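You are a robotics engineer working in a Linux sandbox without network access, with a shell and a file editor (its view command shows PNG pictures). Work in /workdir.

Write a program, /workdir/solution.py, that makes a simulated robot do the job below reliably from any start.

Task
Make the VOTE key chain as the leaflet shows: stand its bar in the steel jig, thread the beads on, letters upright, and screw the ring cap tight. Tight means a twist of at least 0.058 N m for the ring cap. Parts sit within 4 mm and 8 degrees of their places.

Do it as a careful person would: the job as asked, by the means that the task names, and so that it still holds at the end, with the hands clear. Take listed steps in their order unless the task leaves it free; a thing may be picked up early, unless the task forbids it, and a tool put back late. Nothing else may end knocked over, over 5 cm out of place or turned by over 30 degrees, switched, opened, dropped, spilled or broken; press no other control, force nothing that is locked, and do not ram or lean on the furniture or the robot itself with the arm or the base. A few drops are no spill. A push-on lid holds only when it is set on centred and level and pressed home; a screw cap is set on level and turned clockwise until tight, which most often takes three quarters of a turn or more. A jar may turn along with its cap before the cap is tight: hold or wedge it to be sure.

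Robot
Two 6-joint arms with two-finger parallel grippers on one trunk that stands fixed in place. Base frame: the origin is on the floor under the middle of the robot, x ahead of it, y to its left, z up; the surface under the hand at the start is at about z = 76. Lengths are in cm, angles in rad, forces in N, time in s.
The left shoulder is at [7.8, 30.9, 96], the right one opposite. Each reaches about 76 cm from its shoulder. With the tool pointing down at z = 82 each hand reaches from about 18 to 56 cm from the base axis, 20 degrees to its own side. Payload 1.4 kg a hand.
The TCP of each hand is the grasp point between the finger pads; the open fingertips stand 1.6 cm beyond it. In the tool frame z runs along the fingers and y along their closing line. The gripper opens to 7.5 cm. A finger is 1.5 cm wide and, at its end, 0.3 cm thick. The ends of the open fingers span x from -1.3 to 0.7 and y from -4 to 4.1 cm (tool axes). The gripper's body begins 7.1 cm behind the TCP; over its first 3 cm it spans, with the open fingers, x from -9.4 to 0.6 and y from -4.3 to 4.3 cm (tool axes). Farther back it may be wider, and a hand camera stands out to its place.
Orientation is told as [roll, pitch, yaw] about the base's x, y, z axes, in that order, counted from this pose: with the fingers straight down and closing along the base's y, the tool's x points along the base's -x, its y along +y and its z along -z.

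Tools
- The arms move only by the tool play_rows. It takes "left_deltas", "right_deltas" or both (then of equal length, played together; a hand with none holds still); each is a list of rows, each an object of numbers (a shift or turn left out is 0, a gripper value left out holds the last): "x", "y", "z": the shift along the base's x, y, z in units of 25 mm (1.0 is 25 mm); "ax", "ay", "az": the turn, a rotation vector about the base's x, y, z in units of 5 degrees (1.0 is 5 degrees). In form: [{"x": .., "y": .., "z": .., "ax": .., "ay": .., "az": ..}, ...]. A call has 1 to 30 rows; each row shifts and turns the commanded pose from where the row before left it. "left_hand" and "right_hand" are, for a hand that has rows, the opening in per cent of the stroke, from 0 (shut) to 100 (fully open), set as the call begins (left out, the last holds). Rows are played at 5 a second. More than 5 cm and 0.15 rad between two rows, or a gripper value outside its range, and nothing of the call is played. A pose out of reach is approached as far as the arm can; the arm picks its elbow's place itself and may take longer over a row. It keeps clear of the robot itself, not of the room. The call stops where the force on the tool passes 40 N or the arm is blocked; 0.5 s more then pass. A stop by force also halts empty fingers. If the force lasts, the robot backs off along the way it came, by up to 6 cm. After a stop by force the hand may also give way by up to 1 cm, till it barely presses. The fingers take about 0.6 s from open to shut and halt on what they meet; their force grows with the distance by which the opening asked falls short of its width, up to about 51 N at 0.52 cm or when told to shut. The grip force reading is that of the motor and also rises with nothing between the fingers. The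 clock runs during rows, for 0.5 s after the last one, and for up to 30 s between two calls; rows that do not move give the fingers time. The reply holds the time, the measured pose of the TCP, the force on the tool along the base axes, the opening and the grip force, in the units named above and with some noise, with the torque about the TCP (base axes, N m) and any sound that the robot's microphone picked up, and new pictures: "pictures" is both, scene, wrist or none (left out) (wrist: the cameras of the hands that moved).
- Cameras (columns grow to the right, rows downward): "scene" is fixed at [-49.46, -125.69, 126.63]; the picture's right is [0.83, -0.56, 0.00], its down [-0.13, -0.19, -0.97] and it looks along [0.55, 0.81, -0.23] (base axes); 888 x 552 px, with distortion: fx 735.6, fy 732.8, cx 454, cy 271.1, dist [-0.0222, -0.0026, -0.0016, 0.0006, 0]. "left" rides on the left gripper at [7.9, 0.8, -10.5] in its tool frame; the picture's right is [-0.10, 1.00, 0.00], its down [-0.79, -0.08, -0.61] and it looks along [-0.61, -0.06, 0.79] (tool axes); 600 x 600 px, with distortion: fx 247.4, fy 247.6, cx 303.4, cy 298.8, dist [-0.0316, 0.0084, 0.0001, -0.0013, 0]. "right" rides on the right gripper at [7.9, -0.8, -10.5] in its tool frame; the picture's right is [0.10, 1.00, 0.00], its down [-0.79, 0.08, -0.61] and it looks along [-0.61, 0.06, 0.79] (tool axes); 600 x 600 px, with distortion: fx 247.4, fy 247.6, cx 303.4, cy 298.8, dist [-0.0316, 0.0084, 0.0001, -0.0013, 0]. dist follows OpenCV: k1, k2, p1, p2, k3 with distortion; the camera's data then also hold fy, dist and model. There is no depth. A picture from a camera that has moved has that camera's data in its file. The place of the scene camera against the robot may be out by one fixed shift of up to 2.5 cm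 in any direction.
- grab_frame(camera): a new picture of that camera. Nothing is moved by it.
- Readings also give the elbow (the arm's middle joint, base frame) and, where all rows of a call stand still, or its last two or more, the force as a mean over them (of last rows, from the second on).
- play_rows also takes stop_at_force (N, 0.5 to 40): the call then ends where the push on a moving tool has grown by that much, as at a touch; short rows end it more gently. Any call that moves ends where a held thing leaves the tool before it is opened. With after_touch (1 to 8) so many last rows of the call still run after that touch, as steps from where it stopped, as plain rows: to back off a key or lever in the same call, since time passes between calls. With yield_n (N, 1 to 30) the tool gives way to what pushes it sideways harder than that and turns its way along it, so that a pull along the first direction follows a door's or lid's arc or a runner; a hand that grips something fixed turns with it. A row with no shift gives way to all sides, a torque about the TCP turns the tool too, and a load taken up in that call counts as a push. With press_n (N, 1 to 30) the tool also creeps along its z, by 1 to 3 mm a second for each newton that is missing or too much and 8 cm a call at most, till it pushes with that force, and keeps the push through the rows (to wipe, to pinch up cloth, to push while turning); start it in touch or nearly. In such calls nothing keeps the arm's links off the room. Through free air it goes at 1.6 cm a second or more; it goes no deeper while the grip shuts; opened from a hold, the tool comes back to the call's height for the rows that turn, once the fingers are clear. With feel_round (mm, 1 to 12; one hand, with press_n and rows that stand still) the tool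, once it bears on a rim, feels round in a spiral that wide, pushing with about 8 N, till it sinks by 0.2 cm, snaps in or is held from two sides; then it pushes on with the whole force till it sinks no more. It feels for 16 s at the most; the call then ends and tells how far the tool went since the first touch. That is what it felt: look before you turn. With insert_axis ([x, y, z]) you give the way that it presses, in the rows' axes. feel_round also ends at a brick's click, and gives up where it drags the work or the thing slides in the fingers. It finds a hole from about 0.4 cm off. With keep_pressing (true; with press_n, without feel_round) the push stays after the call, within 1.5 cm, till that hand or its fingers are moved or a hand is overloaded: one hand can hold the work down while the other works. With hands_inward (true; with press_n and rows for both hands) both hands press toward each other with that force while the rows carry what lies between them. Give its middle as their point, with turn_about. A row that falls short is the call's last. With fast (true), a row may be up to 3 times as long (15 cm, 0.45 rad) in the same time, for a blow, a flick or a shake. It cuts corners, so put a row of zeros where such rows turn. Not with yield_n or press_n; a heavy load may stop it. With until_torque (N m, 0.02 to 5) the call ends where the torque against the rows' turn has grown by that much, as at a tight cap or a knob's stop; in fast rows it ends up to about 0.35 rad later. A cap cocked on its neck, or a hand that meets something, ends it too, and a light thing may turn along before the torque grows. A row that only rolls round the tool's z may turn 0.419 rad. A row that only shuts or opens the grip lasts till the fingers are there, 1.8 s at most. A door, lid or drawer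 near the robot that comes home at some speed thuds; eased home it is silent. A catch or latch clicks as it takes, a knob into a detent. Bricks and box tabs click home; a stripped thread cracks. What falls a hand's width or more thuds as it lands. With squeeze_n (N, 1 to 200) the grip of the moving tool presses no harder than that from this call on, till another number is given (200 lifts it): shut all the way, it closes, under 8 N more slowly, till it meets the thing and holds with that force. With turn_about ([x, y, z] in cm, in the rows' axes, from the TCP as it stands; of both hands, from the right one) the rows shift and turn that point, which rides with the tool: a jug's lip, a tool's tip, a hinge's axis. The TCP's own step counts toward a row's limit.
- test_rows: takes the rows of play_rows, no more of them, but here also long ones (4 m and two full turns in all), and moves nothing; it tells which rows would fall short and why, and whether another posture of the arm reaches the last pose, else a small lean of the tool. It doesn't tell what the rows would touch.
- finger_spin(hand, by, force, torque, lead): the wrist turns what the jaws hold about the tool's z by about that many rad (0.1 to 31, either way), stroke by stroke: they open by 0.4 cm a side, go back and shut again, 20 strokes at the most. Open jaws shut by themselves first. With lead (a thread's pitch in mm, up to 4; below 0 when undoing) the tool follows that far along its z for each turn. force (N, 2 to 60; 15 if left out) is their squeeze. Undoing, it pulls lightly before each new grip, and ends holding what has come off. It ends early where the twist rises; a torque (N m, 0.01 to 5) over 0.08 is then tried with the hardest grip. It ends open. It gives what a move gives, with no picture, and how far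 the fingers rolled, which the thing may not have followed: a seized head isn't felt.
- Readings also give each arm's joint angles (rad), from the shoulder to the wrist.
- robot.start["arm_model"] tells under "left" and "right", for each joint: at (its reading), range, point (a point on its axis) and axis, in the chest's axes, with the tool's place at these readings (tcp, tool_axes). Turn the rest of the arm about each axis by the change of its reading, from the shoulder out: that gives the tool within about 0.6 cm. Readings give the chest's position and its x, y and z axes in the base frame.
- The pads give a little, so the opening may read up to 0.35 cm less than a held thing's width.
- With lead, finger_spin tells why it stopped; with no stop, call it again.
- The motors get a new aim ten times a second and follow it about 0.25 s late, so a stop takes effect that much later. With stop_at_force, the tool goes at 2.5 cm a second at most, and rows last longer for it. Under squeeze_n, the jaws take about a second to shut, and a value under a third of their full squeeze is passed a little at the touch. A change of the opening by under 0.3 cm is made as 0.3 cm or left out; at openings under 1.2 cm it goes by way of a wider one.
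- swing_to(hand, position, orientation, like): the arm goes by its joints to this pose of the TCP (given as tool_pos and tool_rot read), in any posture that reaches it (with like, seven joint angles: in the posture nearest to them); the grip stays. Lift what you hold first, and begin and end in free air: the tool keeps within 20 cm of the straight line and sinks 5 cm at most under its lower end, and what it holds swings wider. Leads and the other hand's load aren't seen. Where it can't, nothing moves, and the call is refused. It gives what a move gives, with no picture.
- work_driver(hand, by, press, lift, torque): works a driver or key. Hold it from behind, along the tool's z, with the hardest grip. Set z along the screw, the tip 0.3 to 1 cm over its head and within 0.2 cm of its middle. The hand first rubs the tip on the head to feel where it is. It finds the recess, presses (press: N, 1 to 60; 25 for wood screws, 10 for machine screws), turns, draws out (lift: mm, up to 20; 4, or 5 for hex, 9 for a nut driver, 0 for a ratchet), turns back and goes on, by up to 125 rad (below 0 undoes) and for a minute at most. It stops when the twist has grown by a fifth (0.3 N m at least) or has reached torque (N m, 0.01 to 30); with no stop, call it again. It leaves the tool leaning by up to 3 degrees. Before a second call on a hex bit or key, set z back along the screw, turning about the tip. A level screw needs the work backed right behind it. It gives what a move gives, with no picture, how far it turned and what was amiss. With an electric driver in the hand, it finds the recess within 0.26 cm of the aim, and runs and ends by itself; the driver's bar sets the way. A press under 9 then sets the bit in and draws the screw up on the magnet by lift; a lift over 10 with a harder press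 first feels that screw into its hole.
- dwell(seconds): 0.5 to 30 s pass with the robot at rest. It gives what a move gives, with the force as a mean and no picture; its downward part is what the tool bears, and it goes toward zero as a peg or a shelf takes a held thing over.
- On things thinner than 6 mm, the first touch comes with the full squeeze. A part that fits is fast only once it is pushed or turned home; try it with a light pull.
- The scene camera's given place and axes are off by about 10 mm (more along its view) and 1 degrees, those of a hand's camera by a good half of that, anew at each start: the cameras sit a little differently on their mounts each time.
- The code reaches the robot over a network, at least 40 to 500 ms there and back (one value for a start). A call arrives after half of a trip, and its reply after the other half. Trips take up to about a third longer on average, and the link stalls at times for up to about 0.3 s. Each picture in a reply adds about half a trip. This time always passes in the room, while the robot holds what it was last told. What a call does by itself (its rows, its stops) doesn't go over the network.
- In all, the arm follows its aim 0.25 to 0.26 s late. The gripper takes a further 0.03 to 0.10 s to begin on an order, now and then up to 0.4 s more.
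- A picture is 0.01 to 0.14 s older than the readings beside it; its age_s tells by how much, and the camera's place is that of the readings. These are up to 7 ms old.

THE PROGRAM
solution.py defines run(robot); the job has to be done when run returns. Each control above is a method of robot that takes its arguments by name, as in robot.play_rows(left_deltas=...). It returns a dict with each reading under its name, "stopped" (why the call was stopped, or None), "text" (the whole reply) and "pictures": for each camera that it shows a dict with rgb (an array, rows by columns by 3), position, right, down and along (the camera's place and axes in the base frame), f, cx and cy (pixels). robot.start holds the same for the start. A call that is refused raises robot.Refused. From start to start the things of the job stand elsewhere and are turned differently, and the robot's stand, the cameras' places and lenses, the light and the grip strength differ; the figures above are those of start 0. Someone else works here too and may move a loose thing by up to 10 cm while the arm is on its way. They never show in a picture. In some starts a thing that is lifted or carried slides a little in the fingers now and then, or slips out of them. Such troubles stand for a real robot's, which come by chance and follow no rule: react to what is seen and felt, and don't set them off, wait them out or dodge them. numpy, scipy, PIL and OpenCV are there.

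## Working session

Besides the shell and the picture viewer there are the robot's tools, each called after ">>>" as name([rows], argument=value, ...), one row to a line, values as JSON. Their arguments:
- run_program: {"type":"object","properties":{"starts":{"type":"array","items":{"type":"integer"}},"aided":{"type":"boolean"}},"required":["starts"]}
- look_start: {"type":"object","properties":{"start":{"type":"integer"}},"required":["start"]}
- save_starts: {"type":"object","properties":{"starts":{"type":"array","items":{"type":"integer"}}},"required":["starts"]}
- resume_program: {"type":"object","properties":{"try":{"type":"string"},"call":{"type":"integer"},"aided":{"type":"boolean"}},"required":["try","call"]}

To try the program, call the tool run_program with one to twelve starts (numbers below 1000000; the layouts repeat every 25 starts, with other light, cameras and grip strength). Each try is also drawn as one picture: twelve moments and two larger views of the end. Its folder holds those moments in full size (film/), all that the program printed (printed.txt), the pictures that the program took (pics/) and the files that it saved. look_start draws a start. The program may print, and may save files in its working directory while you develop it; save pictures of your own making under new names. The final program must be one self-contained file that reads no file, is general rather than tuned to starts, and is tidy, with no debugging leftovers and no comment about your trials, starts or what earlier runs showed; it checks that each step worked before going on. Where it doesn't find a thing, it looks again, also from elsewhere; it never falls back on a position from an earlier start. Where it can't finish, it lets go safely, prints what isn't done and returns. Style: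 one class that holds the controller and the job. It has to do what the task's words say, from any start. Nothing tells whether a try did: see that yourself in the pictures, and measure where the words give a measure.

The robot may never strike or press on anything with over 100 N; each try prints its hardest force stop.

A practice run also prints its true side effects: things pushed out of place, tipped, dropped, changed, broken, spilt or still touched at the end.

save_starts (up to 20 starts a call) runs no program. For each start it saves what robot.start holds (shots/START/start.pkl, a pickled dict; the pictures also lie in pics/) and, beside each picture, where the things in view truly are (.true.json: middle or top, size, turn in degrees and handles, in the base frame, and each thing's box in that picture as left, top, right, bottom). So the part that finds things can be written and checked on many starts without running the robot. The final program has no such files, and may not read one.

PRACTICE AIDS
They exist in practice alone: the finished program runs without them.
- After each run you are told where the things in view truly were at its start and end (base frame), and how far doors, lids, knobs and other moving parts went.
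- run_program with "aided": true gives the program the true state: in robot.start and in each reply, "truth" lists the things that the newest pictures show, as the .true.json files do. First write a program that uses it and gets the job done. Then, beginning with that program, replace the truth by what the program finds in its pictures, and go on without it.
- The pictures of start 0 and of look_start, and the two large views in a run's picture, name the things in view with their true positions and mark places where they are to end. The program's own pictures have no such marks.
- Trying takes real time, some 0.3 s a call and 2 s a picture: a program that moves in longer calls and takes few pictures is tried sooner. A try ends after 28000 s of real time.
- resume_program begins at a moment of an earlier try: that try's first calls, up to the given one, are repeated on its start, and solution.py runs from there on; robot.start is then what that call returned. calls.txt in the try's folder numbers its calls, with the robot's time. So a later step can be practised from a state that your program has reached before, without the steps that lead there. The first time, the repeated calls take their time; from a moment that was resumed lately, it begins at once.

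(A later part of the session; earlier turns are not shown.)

```bash
cd /workdir; cat dev/p2b.py dev/p3.py
```

```text
# ---------------------------------------------------------------- finding things on the bench

CUBE_SIDES = np.array([np.eye(3), rx(np.pi)] + [rz(k * np.pi / 2) @ rx(np.pi / 2) for k in range(4)])


def blobs(mask, places):
    """The places (x, y) of each patch of a mask, the largest first."""
    labels, count = ndimage.label(mask)
    return sorted((places[labels == k + 1][:, :2] for k in range(count)), key=len, reverse=True)


def rectangle(points):
    """The middle, length, breadth and heading of the smallest rectangle round points."""
    middle, (a, b), angle = cv2.minAreaRect(np.float32(points))
    return np.array(middle), max(a, b), min(a, b), rad(angle) + (np.pi / 2 if b > a else 0.0)


def opened(mask, size):
    return cv2.morphologyEx(np.uint8(mask), cv2.MORPH_OPEN, np.ones((size, size), np.uint8))


def find_board(views):
    """The pose of the wooden board, or None."""
    top = TABLE + BOARD[2]
    image, places = plan_view(views, *BENCH, top, 0.2)
    wood = (image[..., 0] - image[..., 2]) / (image.sum(-1) + 0.1) > 0.1
    for patch in blobs(opened(wood, 9), places):
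        middle, length, breadth, yaw = rectangle(patch)
        if abs(length - BOARD[0]) < 3 and abs(breadth - BOARD[1]) < 2.5:
            T = pose(rz(yaw), [*middle, top])
            T = fit(board_model, views_of(views, T[:3, 3], 10, 4.0), T, blurs=(0.8, 0.5, 0.3, 0.15, 0.1))[0]
            ends = [T, T @ pose(rz(np.pi))]
            blocks = [fit(block_model, views_of(views, apply(end, BLOCK_AT), 6), end, (0, 0, 0, 0.1, 0.1, 0.1))[1]
                      for end in ends]
            return ends[int(np.argmax(blocks))]
    return None


def find_table(views):
    """A frame on the table's front edge with x away from the robot, and rows (x, y, how far it is bare all round)."""
    image, places = plan_view(views, *BENCH, TABLE, 0.25)
    light, tint = image.mean(-1), (image[..., 0] - image[..., 2]) / (image.sum(-1) + 0.1)
    labels, _ = ndimage.label(opened((light > 0.6) & (np.abs(tint) < 0.06), 5))
    bare = (labels > 0) & (np.bincount(labels.ravel())[labels] > 2400)
    front = places[bare.argmax(0), np.arange(bare.shape[1])][bare.any(0)]
    slope, start = stats.siegelslopes(front[:, 0], front[:, 1])
    room = 0.25 * ndimage.distance_transform_edt(np.pad(bare, 1))[1:-1, 1:-1]
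    return pose(rz(-np.arctan(slope)), [start, 0.0, TABLE]), np.c_[places[::4, ::4, :2].reshape(-1, 2), room[::4, ::4].ravel()]


def triangulate(views, pairs):
    """The places of matched features that were seen from clearly different directions."""
    places = []
    for i, j, rays_i, rays_j in pairs:
        A, B = views[i].T, views[j].T
        a, b, base = rays_i @ A[:3, :3].T, rays_j @ B[:3, :3].T, B[:3, 3] - A[:3, 3]
        cosine = (a * b).sum(1)
        along = (a @ base - cosine * (b @ base)) / (1 - cosine ** 2 + 1e-9)
        good = (np.abs(epipolar(A, B, rays_i, rays_j)[0]) < 0.8) & (cosine < np.cos(rad(10))) & (along > 3)
        places.append((A[:3, 3] + a * along[:, None])[good])
    return np.vstack(places)


def find_plane(points, normal, within, width):
    """The unit normal, near the given one, and the points of the plane that holds most of the points."""
    random, best = np.random.default_rng(0), points[:0]
    for a, b, c in points[random.integers(len(points), size=(600, 3))]:
        tried = unit(np.cross(b - a, c - a))
        if abs(tried @ normal) > np.cos(within):
            best = max(best, points[np.abs((points - a) @ tried) < width], key=len)
    if len(best) < 20:
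        return None, best
    for _ in range(3):
        middle = best.mean(0)
        found = np.linalg.eigh(np.cov(best.T))[1][:, 0]
        best = points[np.abs((points - middle) @ found) < width]
    return found * np.sign(found @ normal), best


def find_leaflet(views, points, board):
    """The pose of the leaflet that stands behind the board, or None."""
    behind = points - board[:3, 3]
    behind = points[(behind[:, 0] > 0) & (behind[:, 0] < 30) & (behind[:, 2] > 1) & (behind[:, 2] < 32)]
    normal, sheet = find_plane(behind, ry(LEAFLET_LEAN)[:, 0], 0.4, 0.25) if len(behind) > 20 else (None, None)
    if normal is None:
        return None
    R = rz(heading(normal)) @ ry(LEAFLET_LEAN)
    foot = sheet.mean(0) - R[:, 2] * (sheet[:, 2].mean() - TABLE) / R[2, 2]
    middle = np.array([0.0, 0.0, 10.0])
    seen = views_of(views, foot + R @ middle, 8, 4.0)
    shifts = np.outer(np.arange(-16, 16, 0.3), R[:, 1])
    T = best_of(leaflet_model, seen, foot + R @ middle, [R], shifts, 0.5, 1, middle, 38.0)[0]
    return fit(leaflet_model, seen, T, SLIDING, blurs=(0.4, 0.2))[0]


def sweep(model, views, tiles, turns, heights, blur, size):
    """Poses on square tiles of the bench where a thing of this size seems to be, the likeliest first."""
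    shifts, found = grid_of(TILE / 2, blur, heights), []
    for centre in tiles:
        patches = close_ups(views_of(views, centre, 6), centre, 0.8 * TILE + size, blur)
        for R in turns if len(patches) > 1 else ():
            scores = agreement(model, patches, pose(R, centre), np.broadcast_to(R, (len(shifts), 3, 3)), centre + shifts)
            found += [(scores[k], pose(R, centre + shifts[k])) for k in np.argsort(-scores)[:150] if scores[k] > 0.1]
    poses = []
    for _, T in sorted(found, key=lambda pair: -pair[0]):
        if all(np.hypot(*(T[:2, 3] - other[:2, 3])) > 1.3 * size for other in poses):
            poses.append(T)
    return poses


def best_fit(model, views, options, **how):
    return max((fit(model, views, T, **how) for T in options), key=lambda found: found[1], default=(None, -1.0))


def find_jig(views, tiles, empty=True):
    model, turns = functools.partial(jig_model, empty=empty), [rz(a) for a in rad(np.arange(0, 180, 15))]
    options = sweep(model, views, tiles, turns, (TABLE + JIG[2] - tiles[0][2],), 0.5, 5.0)[:3]
    fits = [fit(model, views_of(views, T[:3, 3], 7, 2.0), T, SLIDING, blurs=(0.4, 0.2, 0.1, 0.06)) for T in options]
    return max(fits, key=lambda found: found[1], default=(None, -1.0))


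def colour_at(views, centre):
    """The white-balanced colour of a bead's body at centre."""
    colours = []
    for view in views:
        spots = [circle(centre, view.T[:3, 3] - centre, radius, 16)[:, :3] for radius in (0.4, 0.65)]
        colours.append(sample(view.rgb, project(view, np.vstack(spots))) / white_of(view))
    return np.vstack(colours)


def kinds_for(colours):
    """The kinds of part that may show these colours."""
    red, green, blue = (colours / (colours.sum(1, keepdims=True) + 0.05)).T
    if np.mean((red > 0.5) & (green < 0.26)) > 0.25:
        return ["T"]
    if np.mean(blue > 0.43) > 0.25:
        return ["V"]
    if np.mean(colours.max(1) < 0.22) > 0.45:
        return ["bar", "O", "E"]
    return ["E"] if np.mean(blue < 0.16) > 0.4 else ["round", "O", "cap", "E"]


def search(name, views, centre):
    """The pose of a part that lies, stands or leans with its body near centre, and how well it fits."""
    model, kind = model_of(name), kind_of(name)
    near, close = grid_of(0.4, 0.2, (-0.4, 0.0, 0.4)), grid_of(0.1, 0.1, (-0.1, 0.0, 0.1))
    if kind == "cube":
        leans = [np.eye(3)] + [rz(a) @ rx(rad(25)) @ rz(-a) for a in rad(np.arange(0, 360, 60))]
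        turns = [lean @ rz(a) for lean in leans for a in rad(np.arange(0, 90, 15))]
        blanks = [fit(blank_model, views, T, blurs=(0.15,))[0] for T in best_of(blank_model, views, centre, turns, near, 0.2, 3)]
        options = [T for blank in blanks
                   for T in best_of(model, views, blank[:3, 3], blank[:3, :3] @ CUBE_SIDES, close, 0.12, 2)]
        return best_fit(model, views, options)
    if kind == "round":
        turns = [np.eye(3)] + [rz(a) @ rx(rad(tilt)) for tilt, step in ((25, 60), (50, 30), (78, 18))
                               for a in rad(np.arange(0, 360, step))]
        options = best_of(model, views, centre, turns, grid_of(0.5, 0.1), 0.12, 4)
        return best_fit(model, views, options, sway=(0.5, 0.5, 0.5, 0.3, 0.3, 0.07), blurs=(0.12, 0.06))
    if kind == "cap":
        turns = [rz(a) @ rx(rad(tilt)) @ rz(rad(roll)) for a in rad(np.arange(0, 360, 15))
                 for tilt, roll in ((0, 0), (80, 0), (98, 0), (113, 0), (95, -25), (95, 25))]
        options = [T for body in (0.7, RING_HEIGHT)
                   for T in best_of(model, views, centre, turns, near * 1.5, 0.22, 3, body * UP, 5.0)]
        return best_fit(model, views, options)
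    turns = [rz(a) for a in rad(np.arange(0, 90, 15))] + [rz(a) @ rx(np.pi / 2 + 0.04) for a in rad(np.arange(0, 360, 6))]
    model = functools.partial(bar_model, BLOCK[2])
    options = [T for body in (1.0, 1.8) for T in best_of(model, views, centre, turns, near, 0.25, 2, body * UP, 13.0)]
    return best_fit(model, views, options)


def squared_up(name, T):
    """T without its tilt, where the part rests nearly flat on one of its faces."""
    axes = T[:3, :3].T if kind_of(name) == "cube" else T[None, :3, 2]
    axis = axes[np.abs(axes[:, 2]).argmax()]
    axis = axis * np.sign(axis[2])
    within = {"cube": 10, "round": 14}.get(kind_of(name), 5)
    return pose(turn_onto(axis, UP) @ T[:3, :3], T[:3, 3]) if angle_between(axis, UP) < rad(within) else T

# ---------------------------------------------------------------- room for the hand

def finger_section(z):
    """A finger's back edge, front edge and thickness at the tool's z."""
    return [np.interp(-z, -FINGER[:, 0], FINGER[:, k]) for k in (1, 2, 3)]


@functools.cache
def hand_shape(hand):
    """Balls (x, y, z, radius, finger) that cover a hand; finger is -1 or 1 for those that ride on one."""
    balls = []
    for z in np.r_[1.6:-0.5:-0.3, -1.0:-6.3:-0.65]:
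        back, front, thick = finger_section(z)
        gap = 0.3 if z > -0.9 else 0.7
        for x in np.linspace(back, front, int((front - back) / gap) + 2):
            for y in np.linspace(0, thick, int(thick / 0.9) + 2):
                balls += [(x, side * y, z, 0.0, side) for side in (-1, 1)]
    balls += [(x, y, z, 1.0, 0) for x in np.linspace(-8.8, 0.6, 9) for y in np.linspace(-3.8, 3.8, 7)
              for z in (-7.1, -9.4)]
    balls += [(-4.4, 0.0, z, 3.6, 0) for z in (-11.5, -13.5, -15.5)]
    balls += [(x, 0.8 * SIDE[hand], -11.5, 0.9, 0) for x in np.arange(0.0, 7.0)]
    balls += [(8.3, 0.8 * SIDE[hand], -11.0, 2.4, 0)]
    return np.array(balls)


def hand_balls(hand, T, width):
    """The centres and radii of balls that cover the hand at T and its forearm."""
    shape = hand_shape(hand)
    centres = apply(T, shape[:, :3] + np.outer(shape[:, 4], [0.0, width / 2, 0.0]))
    q = joints_for(T, hand)
    if q is None:
        return centres, shape[:, 3]
    chain = arm_chain(q, hand)[0]
    arm = np.vstack([np.linspace(chain[1], chain[2], 7), np.linspace(chain[2], chain[3], 3)])
    return np.vstack([centres, arm]), np.r_[shape[:, 3], [4.0] * 7, [4.8] * 3]


def thinned(centres, radii):
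    """Fewer balls, for distances that need not be exact."""
    keep = (radii > 0) | (np.arange(len(radii)) % 5 == 0)
    return centres[keep], radii[keep]


def box(T, centre, size):
    return T @ pose(p=centre), np.array(size, float) / 2


def clearance(centres, radii, boxes, least=10.0):
    """The least gap between balls and boxes, up to least."""
    columns = np.ascontiguousarray(centres.T)
    low, high = (columns - radii).min(1), (columns + radii).max(1)
    middles, reaches = np.array([T[:3, 3] for T, _ in boxes]).reshape(-1, 3), [half @ half for _, half in boxes]
    bounds = norm(middles - np.clip(middles, low, high), axis=1) - np.sqrt(reaches)
    for k in np.argsort(bounds):
        if bounds[k] > max(least, 0.0):
            break
        T, half = boxes[k]
        over = np.abs(T[:3, :3].T @ (columns - T[:3, 3:])) - half[:, None]
        outside = np.sqrt((np.maximum(over, 0.0) ** 2).sum(0))
        least = min(least, (outside + np.minimum(over.max(0), 0.0) - radii).min())
    return least


def cheapest_way(costs, is_free):
    """The stops that follow stop 0 on the cheapest way to stop 1 over free legs, or None if none is soon found."""
    free = set()
    for _ in range(300):
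        toward, way = csgraph.dijkstra(costs, indices=1, return_predecessors=True)[1], [0]
        while toward[way[-1]] >= 0:
            way.append(toward[way[-1]])
        for leg in zip(way, way[1:]):
            if leg not in free and not is_free(*leg):
                costs[leg] = costs[leg[::-1]] = np.inf
                break
            free.add(leg)
        else:
            return way[1:] or None
    return None


def hand_mask(lens, eye, width, size):
    """1 where a camera, at eye in a gripper's tool frame, sees past that gripper."""
    camera, mask = Record(lens=lens, T=eye), np.ones(size, np.uint8)
    solids = [list(itertools.product((-9.4, 1.3), (-4.9, 4.9), (-6.2, -11.0))),
              list(itertools.product((-7.0, -1.5), (-3.2, 3.2), (-9.0, -15.0)))]
    for side in (-1, 1):
        sections = [list(itertools.product((back, front), (side * width / 2, side * (width / 2 + thick)), (z,)))
                    for z, back, front, thick in np.vstack([FINGER, [-7.6, *FINGER[-1, 1:]]])]
        solids += [a + b for a, b in zip(sections, sections[1:])]
    for corners in solids:
        if apply(inv(eye), corners)[:, 2].min() > 0.5:
            cv2.fillConvexPoly(mask, cv2.convexHull(np.int32(np.round(project(camera, corners)))), 0)
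    return cv2.erode(mask, np.ones((3, 3), np.uint8))


# ---------------------------------------------------------------- ways to hold and to rest the parts

PITCHES, YAWS = rad(np.arange(-180, 180, 7.5)), rad(np.arange(0, 360, 15))


def hover_for(name):
    """How high over its hold on a part the hand may travel."""
    return HOVER + 3.5 * (name == "bar")


def grasp(key, R, point, inside, width, spare=1.2, cost=0.0):
    """A hold with the tool's axes R and the part's point at inside in the tool frame.

    Holds that the part's symmetry makes alike have the same key.
    """
    return Record(key=key, T=pose(R, point - R @ inside), point=np.array(point, float), width=width,
                  opening=width + spare, cost=cost)


def clears_ring(option):
    """Whether fingers that hold the cap like this keep off its ring."""
    x, y, z = apply(inv(option.T), circle(RING_HEIGHT * UP, (0, 1, 0), RING, 40)[:, :3]).T
    back, front, _ = finger_section(z)
    return np.max([back - x, x - front, z - FINGER[0, 0], option.width / 2 - np.abs(y)], axis=0).min() > WIRE + 0.08


def cap_grasps():
    """Holds on the cap's barrel, across its ring from above, and on the ring's wire with one finger in the ring."""
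    found = []
    for k, pitch in enumerate(PITCHES):
        if rad(70) < abs(pitch) < rad(130):
            for (j, yaw), (spare, cost) in itertools.product(enumerate(YAWS), ((1.2, 0.0), (0.6, 0.5))):
                barrel = (grasp(("barrel", k, j % 12), aim(yaw, pitch), height * UP, (0.1, 0.0, 1.2), 2 * BARREL, spare, cost)
                          for height in (0.6, 0.45, 0.3))
                found += itertools.islice(filter(clears_ring, barrel), 1)
        elif rad(-10) < pitch < rad(50):
            how = (RING_HEIGHT * UP, (0.0, 0.0, 0.8))
            found += [grasp(("ring flat", k), aim(yaw, pitch), *how, 2 * WIRE, 1.6) for yaw in YAWS[::12]]
            found += [grasp(("ring edges", k), aim(yaw, pitch), *how, 2 * (RING + WIRE)) for yaw in YAWS[6::12]]
    for key in itertools.product(["wire"], range(-90, 91, 30), (0, 180), (-20, 0, 20), (-25, 0, 12, 25)):
        along, flip, roll, pitch = rad(key[1:])
        for side in (rz(0.0), rz(np.pi)):
            R = side @ ry(along) @ rx(np.pi / 2)
            found.append(grasp(key, R @ rx(roll) @ aim(flip, pitch), RING_HEIGHT * UP + RING * R[:, 1], (0.05, 0.0, 1.3),
                               2 * WIRE + 0.1, 0.8))
    return found


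@functools.cache
def grasps_for(kind):
    if kind == "cap":
        return cap_grasps()
    found, centre = [], np.zeros(3)
    for k, pitch in enumerate(PITCHES):
        level, across = [aim(yaw, pitch) for yaw in YAWS], [rx(s * np.pi / 2) @ aim(0.0, pitch) for s in (-1, 1)]
        if kind == "cube":
            for depth, spare, cost in ((1.15, 1.2, 0.0), (1.15, 0.6, 0.5), (1.55, 0.8, 0.8), (1.85, 0.6, 1.5)):
                how = (centre, (0.1, 0.0, depth), 2 * CUBE, spare, cost)
                found += [grasp(("letters", k), R, *how) for R in level[::6]]
                found += [grasp(("holes", s, k % 12), R, *how) for s, R in enumerate(across)]
        elif kind == "round":
            for spare, cost in ((1.2, 0.0), (0.6, 0.5)):
                found += [grasp(("waist", k), R, centre, (0.15, 0.0, 1.15), 2 * BALL, spare, cost) for R in level]
                found += [grasp(("holes",), R, centre, (0.15, 0.0, 1.25), 2 * BALL_HALF, spare, cost) for R in across]
        else:
            found += [grasp(("shaft", k, j % 6), R, 7.0 * UP, (0.0, 0.0, 0.5), 2 * SHAFT, 1.6) for j, R in enumerate(level)]
    return found


def holds_of(name, hands=HANDS, without=()):
    """The pairs of hand and kind of hold that there are for a part."""
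    return {(hand, option.key) for hand in hands for option in grasps_for(kind_of(name)) if option.key[0] not in without}


def rests_for(kind):
    """The poses in which a part may be put down, over the origin."""
    if kind == "cube":
        return [pose(rz(yaw) @ side, CUBE * UP) for side in CUBE_SIDES for yaw in YAWS[:6]]
    if kind == "round":
        lying = [pose(rz(yaw) @ CUBE_SIDES[2], BALL * UP) for yaw in YAWS[:12:3]]
        return lying + [pose(side, BALL_HALF * UP) for side in CUBE_SIDES[:2]]
    if kind == "bar":
        return [pose(rz(yaw)) @ pose(rx(np.pi / 2), (0.0, 5.0, FOOT[0] / 2)) for yaw in YAWS]
    return [pose(rz(yaw)) @ pose(rx(rad(tilt)) @ rz(rad(roll)), (0.0, 2.0, height)) for yaw in YAWS[::2]
            for tilt, roll, height in ((98, 0, 0.8), (91, 24, 0.7), (91, -24, 0.7))]
```

```bash
cd /workdir; cat dev/p4.py dev/p5.py
```

```text
# ---------------------------------------------------------------- the controller and the job

class KeyChainJob:
    def __init__(self, robot):
        self.robot = robot
        self.reply = robot.start
        self.mount = {hand: inv(reading_pose(robot.start, hand)) @ camera_pose(robot.start["pictures"][hand])
                      for hand in HANDS}
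        self.lens = {hand: lens_of(robot.start["pictures"][hand]) for hand in HANDS}
        self.size = robot.start["pictures"]["right"]["rgb"].shape[:2]
        self.errors = {hand: np.zeros(len(ARM_ERROR)) for hand in HANDS}
        self.level = np.eye(4)
        self.command = {hand: reading_pose(robot.start, hand) for hand in HANDS}
        self.lead = {hand: np.zeros(3) for hand in HANDS}
        self.bias = {hand: np.zeros(3) for hand in HANDS}
        self.calibrated = False
        self.high, self.views, self.pairs = [], [], []
        self.board = self.edge = self.leaflet = self.bare = None
        self.parts = {}
        self.load = dict.fromkeys(HANDS)
        self.mounted, self.placed = [], 0
        self.turned, self.tight = 0.0, False
        self.attempt, self.setbacks = None, collections.Counter()
        self.random = np.random.default_rng(0)

    # ------------------------------------------------------------ where the hands are

    def eye(self, hand):
        return nudged(self.mount[hand], self.errors[hand][6:])

    def joints(self, hand):
        return joints_for(reading_pose(self.reply, hand), hand)

    def tool_at(self, hand, q):
        """The true pose of the fingers where the joints read q."""
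        return shifted(self.level @ arm_chain(q + joint_error(q, hand, self.errors[hand]), hand)[1], self.bias[hand])

    def tool(self, hand):
        return self.tool_at(hand, self.joints(hand))

    def joints_to_read(self, hand, T):
        """What the joints read with the fingers truly at T, or None out of reach."""
        q = joints_for(inv(self.level) @ shifted(T, -self.bias[hand]), hand)
        return None if q is None else q - joint_error(q, hand, self.errors[hand])

    def slack(self, hand, T):
        """How far the nearest joint is from its end with the fingers at T; negative out of reach."""
        q = self.joints_to_read(hand, T)
        return -1.0 if q is None else min(((q - JOINT_LOW) * LOW_WEIGHT).min(), (JOINT_HIGH - q).min())

    def width(self, hand):
        return self.reply[hand + "_width"]

    # ------------------------------------------------------------ moving

    def play(self, paths, widths=None, **options):
        """Commands a list of poses, as they are read, for each hand; tells why it stopped, if it did."""
        count = max(map(len, paths.values()))
        rows = {}
        for hand, path in paths.items():
            poses = [self.command[hand]] + path + path[-1:] * (count - len(path))
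            steps = [between(a, b) / np.repeat([rad(5), 2.5], 3) for a, b in zip(poses, poses[1:])]
            rows[hand] = [dict(zip(("ax", "ay", "az", "x", "y", "z"), map(float, step))) for step in steps]
            self.command[hand] = path[-1]
        for hand, width in (widths or {}).items():
            options[hand + "_hand"] = float(np.clip(100 * width / STROKE, 0, 100))
        for first in range(0, count, 30):
            deltas = {hand + "_deltas": rows[hand][first:first + 30] for hand in rows}
            self.reply = self.robot.play_rows(**deltas, **options)
            if self.reply["stopped"]:
                break
        for hand in paths:
            reading = reading_pose(self.reply, hand)
            if self.reply["stopped"] or norm(between(reading, self.command[hand])[3:]) > 2.0:
                self.command[hand], self.lead[hand] = reading, np.zeros(3)
        return self.reply["stopped"]

    def move(self, paths, widths=None, **options):
        """Plays paths along which nothing should be met."""
        if why := self.play(paths, widths, **options):
            raise RuntimeError("a move was cut short: %s" % why)

    def grip(self, hand, width, **options):
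        self.move({hand: [self.command[hand]]}, {hand: width}, **options)

    def joint_path(self, hand, stops, step=3.5):
        """Poses, as they are read, along straight lines in the joints from here through these joint angles."""
        path, q = [], joints_for(self.command[hand], hand)
        q = self.joints(hand) if q is None else q
        for goal in stops:
            fine = [arm_chain(a, hand)[1] for a in np.linspace(q, goal, 13)]
            longest = max(max(norm(d[3:]) / step, norm(d[:3]) / 0.135) for d in map(between, fine, fine[1:]))
            path += [arm_chain(a, hand)[1] for a in np.linspace(q, goal, int(12 * longest) + 2)[1:]] + fine[-1:]
            q = goal
        self.lead[hand], self.bias[hand] = np.zeros(3), np.zeros(3)
        return path

    def line_path(self, hand, stops, step):
        """Poses, as they are read, that take the fingers straight through these true poses."""
        path = [self.command[hand]]
        for T in stops:
            if self.slack(hand, T) < -0.02:
                raise RuntimeError("the way leads out of the arm's reach")
            start = path[-1]
            way = between(start, shifted(arm_chain(self.joints_to_read(hand, T), hand)[1], self.lead[hand]))
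            count = int(max(norm(way[3:]) / step, norm(way[:3]) / 0.1)) + 1
            path += [nudged(start, way * k / count) for k in range(1, count + 1)]
        return path[1:]

    def slide(self, hand, *stops, step=0.5, **options):
        self.move({hand: self.line_path(hand, stops, step)}, **options)

    def lower(self, hand, T, rise=0.6, step=0.3):
        """After a move down, brings the fingers down onto T with the lead that the joints' friction then needs."""
        trail = self.command[hand][:3, 3] - reading_pose(self.reply, hand)[:3, 3]
        self.lead[hand] = np.clip(0.3 * self.lead[hand] + 0.7 * trail, -0.4, 0.4)
        self.slide(hand, shifted(T, rise * UP), T, step=step)

    def obstacles(self, without=()):
        """Boxes that cover the bench and what stands on it."""
        boxes = [box(self.edge, (39.7, 0.0, -2.5), (80.0, 300.0, 5.0)), box(self.board, -BOARD[2] / 2 * UP, BOARD),
                 box(self.board, BLOCK_AT + BLOCK[2] / 2 * UP, BLOCK),
                 box(self.leaflet, (4.85, 0.0, 15.5), (10.0, LEAFLET[0] + 1.5, 32.0)),
                 box(self.edge, (apply(inv(self.edge), self.leaflet[:3, 3])[0] + 20.0, 0.0, 15.0), (20.0, 300.0, 30.0))]
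        boxes += [box(self.board, peg + 0.2 * UP, (0.35, 0.35, 0.5)) for peg in PEGS]
        for name, T in self.parts.items():
            if name not in without and not self.is_held(name):
                boxes += [box(T, *solid) for solid in SOLIDS[kind_of(name)]]
        return boxes

    def is_held(self, name):
        return any(load is not None and load.name == name for load in self.load.values())

    def balls(self, hand, T, width):
        """The centres and radii of balls that cover a hand at T, its forearm and its load."""
        centres, radii = hand_balls(hand, T, width)
        if (load := self.load[hand]) is None:
            return centres, radii
        corners = apply(T @ load.T, corners_of(load.name))
        return np.vstack([centres, corners]), np.r_[radii, np.zeros(len(corners))]

    def other_balls(self, hand):
        return thinned(*self.balls(OTHER[hand], self.tool(OTHER[hand]), self.width(OTHER[hand])))

    def room(self, hand, T, width, boxes, other=None):
        """The least gap that the hand at T leaves to these boxes and to the balls of the other hand."""
        centres, radii = self.balls(hand, T, width)
        gap = clearance(centres, radii, boxes, 3.0)
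        if other is not None:
            centres, radii = thinned(centres, radii)
            gap = min(gap, (distance.cdist(centres, other[0]) - radii[:, None] - other[1]).min() - 2.0)
        return gap

    def withdraw(self, hand, length=4.0):
        """Draws a hand off what it is near, in the direction that leaves it the most room."""
        T, boxes, other = self.tool(hand), self.obstacles(), self.other_balls(hand)
        back, inward = -T[:3, 2], unit((shoulder(hand) - T[:3, 3]) * [1, 1, 0])

        def merit(way):
            stops = [shifted(T, share * length * way) for share in (0.1, 0.2, 0.35, 0.6, 1.0)]
            gaps = [min(self.room(hand, stop, self.width(hand), boxes, other), 2.0) for stop in stops]
            return gaps[-1] + sum(gap + 20 * min(gap, 0.1) for gap in gaps) - 50 * (self.slack(hand, stops[-1]) < 0.02)

        ways = unit(np.array([UP, back, back + UP, back * [1, 1, 0.01], inward + UP, inward]))
        self.slide(hand, shifted(T, length * max(ways, key=lambda way: merit(way) + 0.2 * way[2])))

    def route(self, hand, goal, width):
        """Joint angles through which the hand gets to goal with room around it and its load, or None."""
        boxes, other, start = self.obstacles(), self.other_balls(hand), self.tool(hand)
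        ends = [(T[:3, 3], self.room(hand, T, width, boxes, other)) for T in (start, goal)]
        if ends[1][1] < 0:
            return None

        def is_free(q):
            T = self.tool_at(hand, q)
            wanted = min([1.5] + [gap - 0.2 + 0.15 * norm(T[:3, 3] - end) for end, gap in ends])
            return self.room(hand, T, width, boxes, other) >= wanted

        def leg_is_free(a, b):
            return all(map(is_free, np.linspace(a, b, int(np.abs(b - a) @ LEVERS / 1.5) + 2)[1:-1]))

        vias = [pose(aim(-0.3 * SIDE[hand], 0.4), [x, 20.0 * SIDE[hand], 98.0]) for x in (30.0, 40.0)]
        for T in (start, goal):
            high = max(97 - T[2, 3], 2)
            vias += [shifted(T, by) for by in ([0, 0, 4], [0, 0, 10], [-3, 0, 8], [-6, 0, high], [-12, 0, 6], -6 * T[:3, 2])]
        stops = [self.joints(hand), self.joints_to_read(hand, goal)]
        vias = [self.joints_to_read(hand, T) for T in vias if self.slack(hand, T) > 0.02]
        for _ in range(3):
            stops += filter(is_free, vias)
            # A leg counts by its length, and for more where a load that slipped would miss the table.
            places = apply(inv(self.edge), [self.tool_at(hand, q)[:3, 3] for q in stops])
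            overhang = np.maximum(3.0 - places[:, 0], 0.0) * (self.load[hand] is not None)
            costs = distance.cdist(stops, stops, w=LEVERS ** 2) + 1.0 + 2 * (overhang + overhang[:, None])
            if way := cheapest_way(costs, lambda a, b: leg_is_free(stops[a], stops[b])):
                return [stops[k] for k in way]
            shares = self.random.choice([0.0, 0.0, 0.3, 0.7, 1.0, 1.0], (50, 1))
            vias = stops[0] + shares * (stops[1] - stops[0]) + 0.3 * self.random.standard_normal((50, 6))
            vias = np.clip(vias, JOINT_LOW + 0.1 / LOW_WEIGHT, JOINT_HIGH - 0.1)
        return None

    def try_travel(self, hand, goal, width=None):
        """Takes a hand to goal through free air, sending the other hand aside if need be; False with no free way."""
        if self.slack(hand, goal) < 0:
            return False
        span = max(self.width(hand), width or 0.0)
        if self.room(hand, goal, span, [], self.other_balls(hand)) < 1.0 or (way := self.route(hand, goal, span)) is None:
            self.park(OTHER[hand])
            if width is not None and width < span:
                self.grip(hand, span := width)
            way = self.route(hand, goal, span)
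        if way is not None:
            self.move({hand: self.joint_path(hand, way)}, None if width is None else {hand: width})
        return way is not None

    def travel(self, hand, goal, width=None):
        if not self.try_travel(hand, goal, width):
            raise RuntimeError("no free way for the %s hand" % hand)

    def park(self, hand):
        goal = pose(aim(0.0, 0.35), [30.0, 42.0 * SIDE[hand], 97.0])
        if norm(self.tool(hand)[:3, 3] - goal[:3, 3]) > 2:
            way = self.route(hand, goal, self.width(hand))
            if way is not None:
                self.move({hand: self.joint_path(hand, way)})

    # ------------------------------------------------------------ looking

    def snap(self, hand):
        """A picture from a hand's camera, placed by the arm's readings."""
        picture = self.robot.grab_frame(camera=hand)["pictures"][hand]
        q = joints_for(camera_pose(picture) @ inv(self.mount[hand]), hand)
        view = Record(hand=hand, rgb=picture["rgb"], lens=self.lens[hand], q=q, mount=self.mount[hand],
                      T=self.tool_at(hand, q) @ self.eye(hand))
        view.clear = hand_mask(view.lens, self.eye(hand), self.width(hand), self.size)
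        view.clear &= hand_mask(view.lens, inv(self.tool(OTHER[hand])) @ view.T, self.width(OTHER[hand]), self.size)
        return view

    def viewpoint(self, hand, target, eyes, reach=13.0, slope=rad(60), apart=0.7, other=None):
        """A pose from which the hand's camera sees target from about reach and slope, and from apart from eyes."""
        eye, width, here = self.eye(hand), self.width(hand), self.tool(hand)
        mask = cv2.erode(hand_mask(self.lens[hand], eye, width, self.size), np.ones((51, 51), np.uint8))
        boxes, options = self.obstacles() + [box(self.edge, (40.0, 0.0, 2.5), (80.0, 300.0, 5.0))], []
        for yaw, pitch, below in itertools.product(heading(target - shoulder(hand)) + rad(np.arange(-90, 91, 15)),
                                                   rad([-10, 5, 20, 35, 48, 60]), rad([0, 12, 24, 36])):
            R = aim(yaw, pitch)
            sight = eye[:3, :3] @ [0.0, -np.sin(below), np.cos(below)]
            if sample(mask, project(Record(lens=self.lens[hand], T=eye), eye[:3, 3] + sight)) < 1:
                continue
            sight = R @ sight
            novelty = min([angle_between(sight, target - other_eye) for other_eye in eyes] + [apart])
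            for far in (1.0, 1.25, 1.6, 2.1):
                T = pose(R, target - reach * far * sight - R @ eye[:3, 3])
                way = 0.1 * norm(T[:3, :3] - here[:3, :3]) + norm(T[:3, 3] - here[:3, 3]) / 100
                options.append((far + 0.8 * abs(np.arcsin(-sight[2]) - slope) - 2 * novelty + way, T))
        for cost, T in sorted(options, key=lambda option: option[0]):
            if self.slack(hand, T) > 0.06 and self.room(hand, T, width, boxes, other) > 1.5:
                return cost, T
        return np.inf, None

    def inspect(self, target, count, hands=HANDS, **how):
        """New views of a place from different sides."""
        views = []
        for _ in range(count):
            eyes = [view.T[:3, 3] for view in views]
            options = [(*self.viewpoint(hand, target, eyes, **how), hand) for hand in hands]
            for _, T, hand in sorted(options, key=lambda option: option[0] + 2 * (self.load[option[2]] is not None)):
                if T is not None and self.try_travel(hand, T):
                    views.append(self.snap(hand))
                    break
        return views

    # ------------------------------------------------------------ getting to know the bench

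    def take_in(self, views, spreads):
        """Adds views to those of the bench and finds the board; with spreads, it first learns the arms' errors."""
        for view in views:
            view.features = find_features(view)
            self.pairs += [(len(self.views), k, *shared) for k, known in enumerate(self.views)
                           if (shared := match_features(view, known))]
            self.views.append(view)
        if spreads:
            self.shift_views(inv(self.level))
            adjust(self.views, self.pairs, self.errors, spreads)
        board = find_board(self.high)
        if board is None:
            raise RuntimeError("the board is not to be seen")
        board = fit(board_model, views_of(self.views, board[:3, 3], 16, 4.0), board, blurs=(0.15, 0.1))[0]
        self.board = pose(rz(heading(board[:3, 0])), [*board[:2, 3], TABLE + BOARD[2]])
        if spreads:
            self.level = self.board @ inv(board)
            self.shift_views(self.level)

    def shift_views(self, T):
        for view in self.views:
            view.T = T @ view.T

    def tiles(self, centre=None, radius=np.inf):
        """The middles of square tiles that cover the bench round the board, or their part round centre."""
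        board, front = (apply(inv(self.edge), T[:3, 3]) for T in (self.board, self.leaflet))
        xs, ys = np.arange(TILE / 2, front[0] + 9, TILE), board[1] + np.arange(-36, 27, TILE)
        tiles = apply(self.edge, list(itertools.product(xs, ys, [0.8])))
        leaflet = self.obstacles()[3:4]
        return [tile for tile in tiles if clearance(tile[None], 0.0, leaflet) > -1.5
                and (centre is None or np.hypot(*(tile - centre)[:2]) < radius)]

    def scan(self):
        """Pictures of the bench from high up, with both wrists turned many ways."""
        views = []
        for right, left in SCAN:
            goals = {hand: pose(aim(rad(yaw), rad(pitch)), [x, y, z])
                     for hand, (x, y, z, yaw, pitch) in zip(HANDS, (right, left))}
            if self.leaflet is None:
                paths = {hand: self.joint_path(hand, [self.joints_to_read(hand, goals[hand])]) for hand in HANDS}
                self.move(paths, dict.fromkeys(HANDS, STROKE))
                views += [self.snap(hand) for hand in HANDS]
            else:
                views += [self.snap(hand) for hand in HANDS if self.try_travel(hand, goals[hand])]
        return views

    def map_bench(self):
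        """Finds the table's edge, the leaflet, the jig and the bar, which the hands have to keep clear of."""
        self.edge, self.bare = find_table(self.high)
        leaflet = find_leaflet(self.high, triangulate(self.views, self.pairs), self.board)
        if leaflet is None:
            raise RuntimeError("the leaflet is not to be seen")
        self.leaflet, known = leaflet, self.parts.get("jig")
        near = known is not None and len(self.views) > len(self.high)
        jig, score = find_jig(self.views, self.tiles(known[:3, 3], TILE) if near else self.tiles(), not self.placed)
        if score < 0.3:
            raise RuntimeError("the jig is not to be seen")
        if known is not None and jig[:3, 0] @ known[:3, 0] < 0:
            jig = jig @ pose(rz(np.pi))
        stack = ORDER[:self.placed]
        self.parts = {name: jig @ inv(known) @ T if name in stack else T
                      for name, T in self.parts.items() if name in stack or self.is_held(name)}
        self.parts["jig"] = jig
        self.identify(["bar"], self.views, [apply(self.board, BLOCK_AT + 1.5 * UP)], 0.3)

    def close_views(self):
        """Pictures of the board and the jig from nearby."""
        jig, views = self.parts["jig"][:3, 3], []
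        along = sorted((apply(self.board, (x, y, 0.0)) for x, y in ((-9, -4), (-5, 3), (0, -4), (5, 3), (11, -2))),
                       key=lambda place: place[1])
        for place in along[::-1]:
            views += self.inspect(place, 2, ("left",), reach=15.0, slope=rad(50))
        self.park("left")
        for place in along[2::-1] + [jig]:
            views += self.inspect(place, 2, ("right",), reach=15.0, slope=rad(50))
        return views + self.inspect(jig + 9 * UP, 3, ("right",), reach=15.0, slope=rad(20), apart=1.0)

    def survey(self):
        """Looks the whole bench over; the first time, the same pictures calibrate the arms."""
        self.high, self.views, self.pairs = self.scan(), [], []
        self.take_in(self.high, () if self.calibrated else (20, 12, 8, 5, 3, 2, 1.5, 1, 0.7, 0.5, 0.5, 0.5))
        self.map_bench()
        self.take_in(self.close_views(), () if self.calibrated else (6, 4, 3, 2, 1.5, 1, 0.7, 0.5, 0.5))
        self.calibrated = True
        self.map_bench()
        if self.placed > len(self.mounted) and not self.check_seated(ORDER[self.placed - 1], []):
            self.placed -= 1
            del self.parts[ORDER[self.placed]]
        if not self.look_for(ORDER, [self.high, self.views], self.views):
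            board, views = apply(inv(self.edge), self.board[:3, 3]), []
            for side in (22, 14, 6, -2, -10, -20, -30):
                views += self.inspect(apply(self.edge, board + (0.0, side, 0.0)), 3, reach=19.0)
            self.look_for(ORDER, [views], views)

    # ------------------------------------------------------------ finding the parts

    def identify(self, names, views, places, least):
        """Enters those of the named parts that the views show at these places; gives the places left in doubt."""
        doubtful = []
        for place in places:
            missing = [name for name in names if name not in self.parts]
            seen = views_of(views, place, 6)
            taken = self.obstacles()[3:5] + self.obstacles()[5 + len(PEGS):]
            if not missing or len(seen) < 2 or clearance(place[None], 0.0, taken) < 0.35:
                continue
            kinds = kinds_for(colour_at(seen, place))
            wanted = {name.split()[-1]: name for name in missing[::-1]}
            if not any(kind in wanted for kind in kinds):
                continue
            best = (-1.0, None, None)
            for kind in kinds:
                if best[0] < 0.5 and (kind in wanted or kind in LETTERS):
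                    T, score = search(kind, seen, place)
                    best = max(best, (score - 0.06 * (kind == "round"), kind, T), key=lambda found: found[0])
            score, kind, T = best
            if kind in wanted and score >= least:
                self.parts[wanted[kind]] = squared_up(kind, T)
            elif score >= 0.27:
                doubtful.append((-score, tuple(place)))
        return [np.array(place) for _, place in sorted(doubtful)]

    def look_for(self, names, sweeps, views):
        """Searches the bench for the named parts, with a closer look at places in doubt; True if all were found."""
        doubtful, tried, tiles = [], np.zeros((1, 3)), self.tiles()
        for batch in sweeps:
            if any(name not in self.parts for name in names):
                places = [T[:3, 3] for T in sweep(lump_model, batch, tiles, [np.eye(3)], (0.0, BOARD[2]), 0.2, 1.0)[:20]]
                places = [place for place in places if norm(tried - place, axis=1).min() > 0.5]
                tried = np.vstack([tried] + places)
                doubtful += self.identify(names, views, places, 0.42)
        for place in doubtful[:5]:
            if any(name not in self.parts for name in names):
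                self.identify(names, self.inspect(place, 3), [place], 0.36)
        return all(name in self.parts for name in names)

    def find_again(self, name):
        """Looks at a part that was put down, since it may have settled another way."""
        place = apply(self.parts[name], SOLIDS[kind_of(name)][0][0])
        views = self.inspect(place, 3)
        del self.parts[name]
        self.identify([name], views, [place], 0.36)

    def confirm(self, name, views):
        """Corrects a resting part's pose by these views, which have to show it about there."""
        known, kind = self.parts[name], kind_of(name)
        model = functools.partial(bar_model, BLOCK[2]) if kind == "bar" else model_of(name)
        turns = {"round": (0.1, 0.1, 0.0), "cube": (0.06, 0.06, 0.06), "cap": (0.05, 0.05, 0.08), "bar": (0.02, 0.02, 0.06)}
        T, score = fit(model, views, known, turns[kind] + (0.13, 0.13, 0.13), known[:3, :3], trust=0.03)
        if score < 0.33 or norm(T[:3, 3] - known[:3, 3]) > 0.6:
            raise RuntimeError("the %s is no longer where it was" % name)
        self.parts[name] = squared_up(name, T)
```

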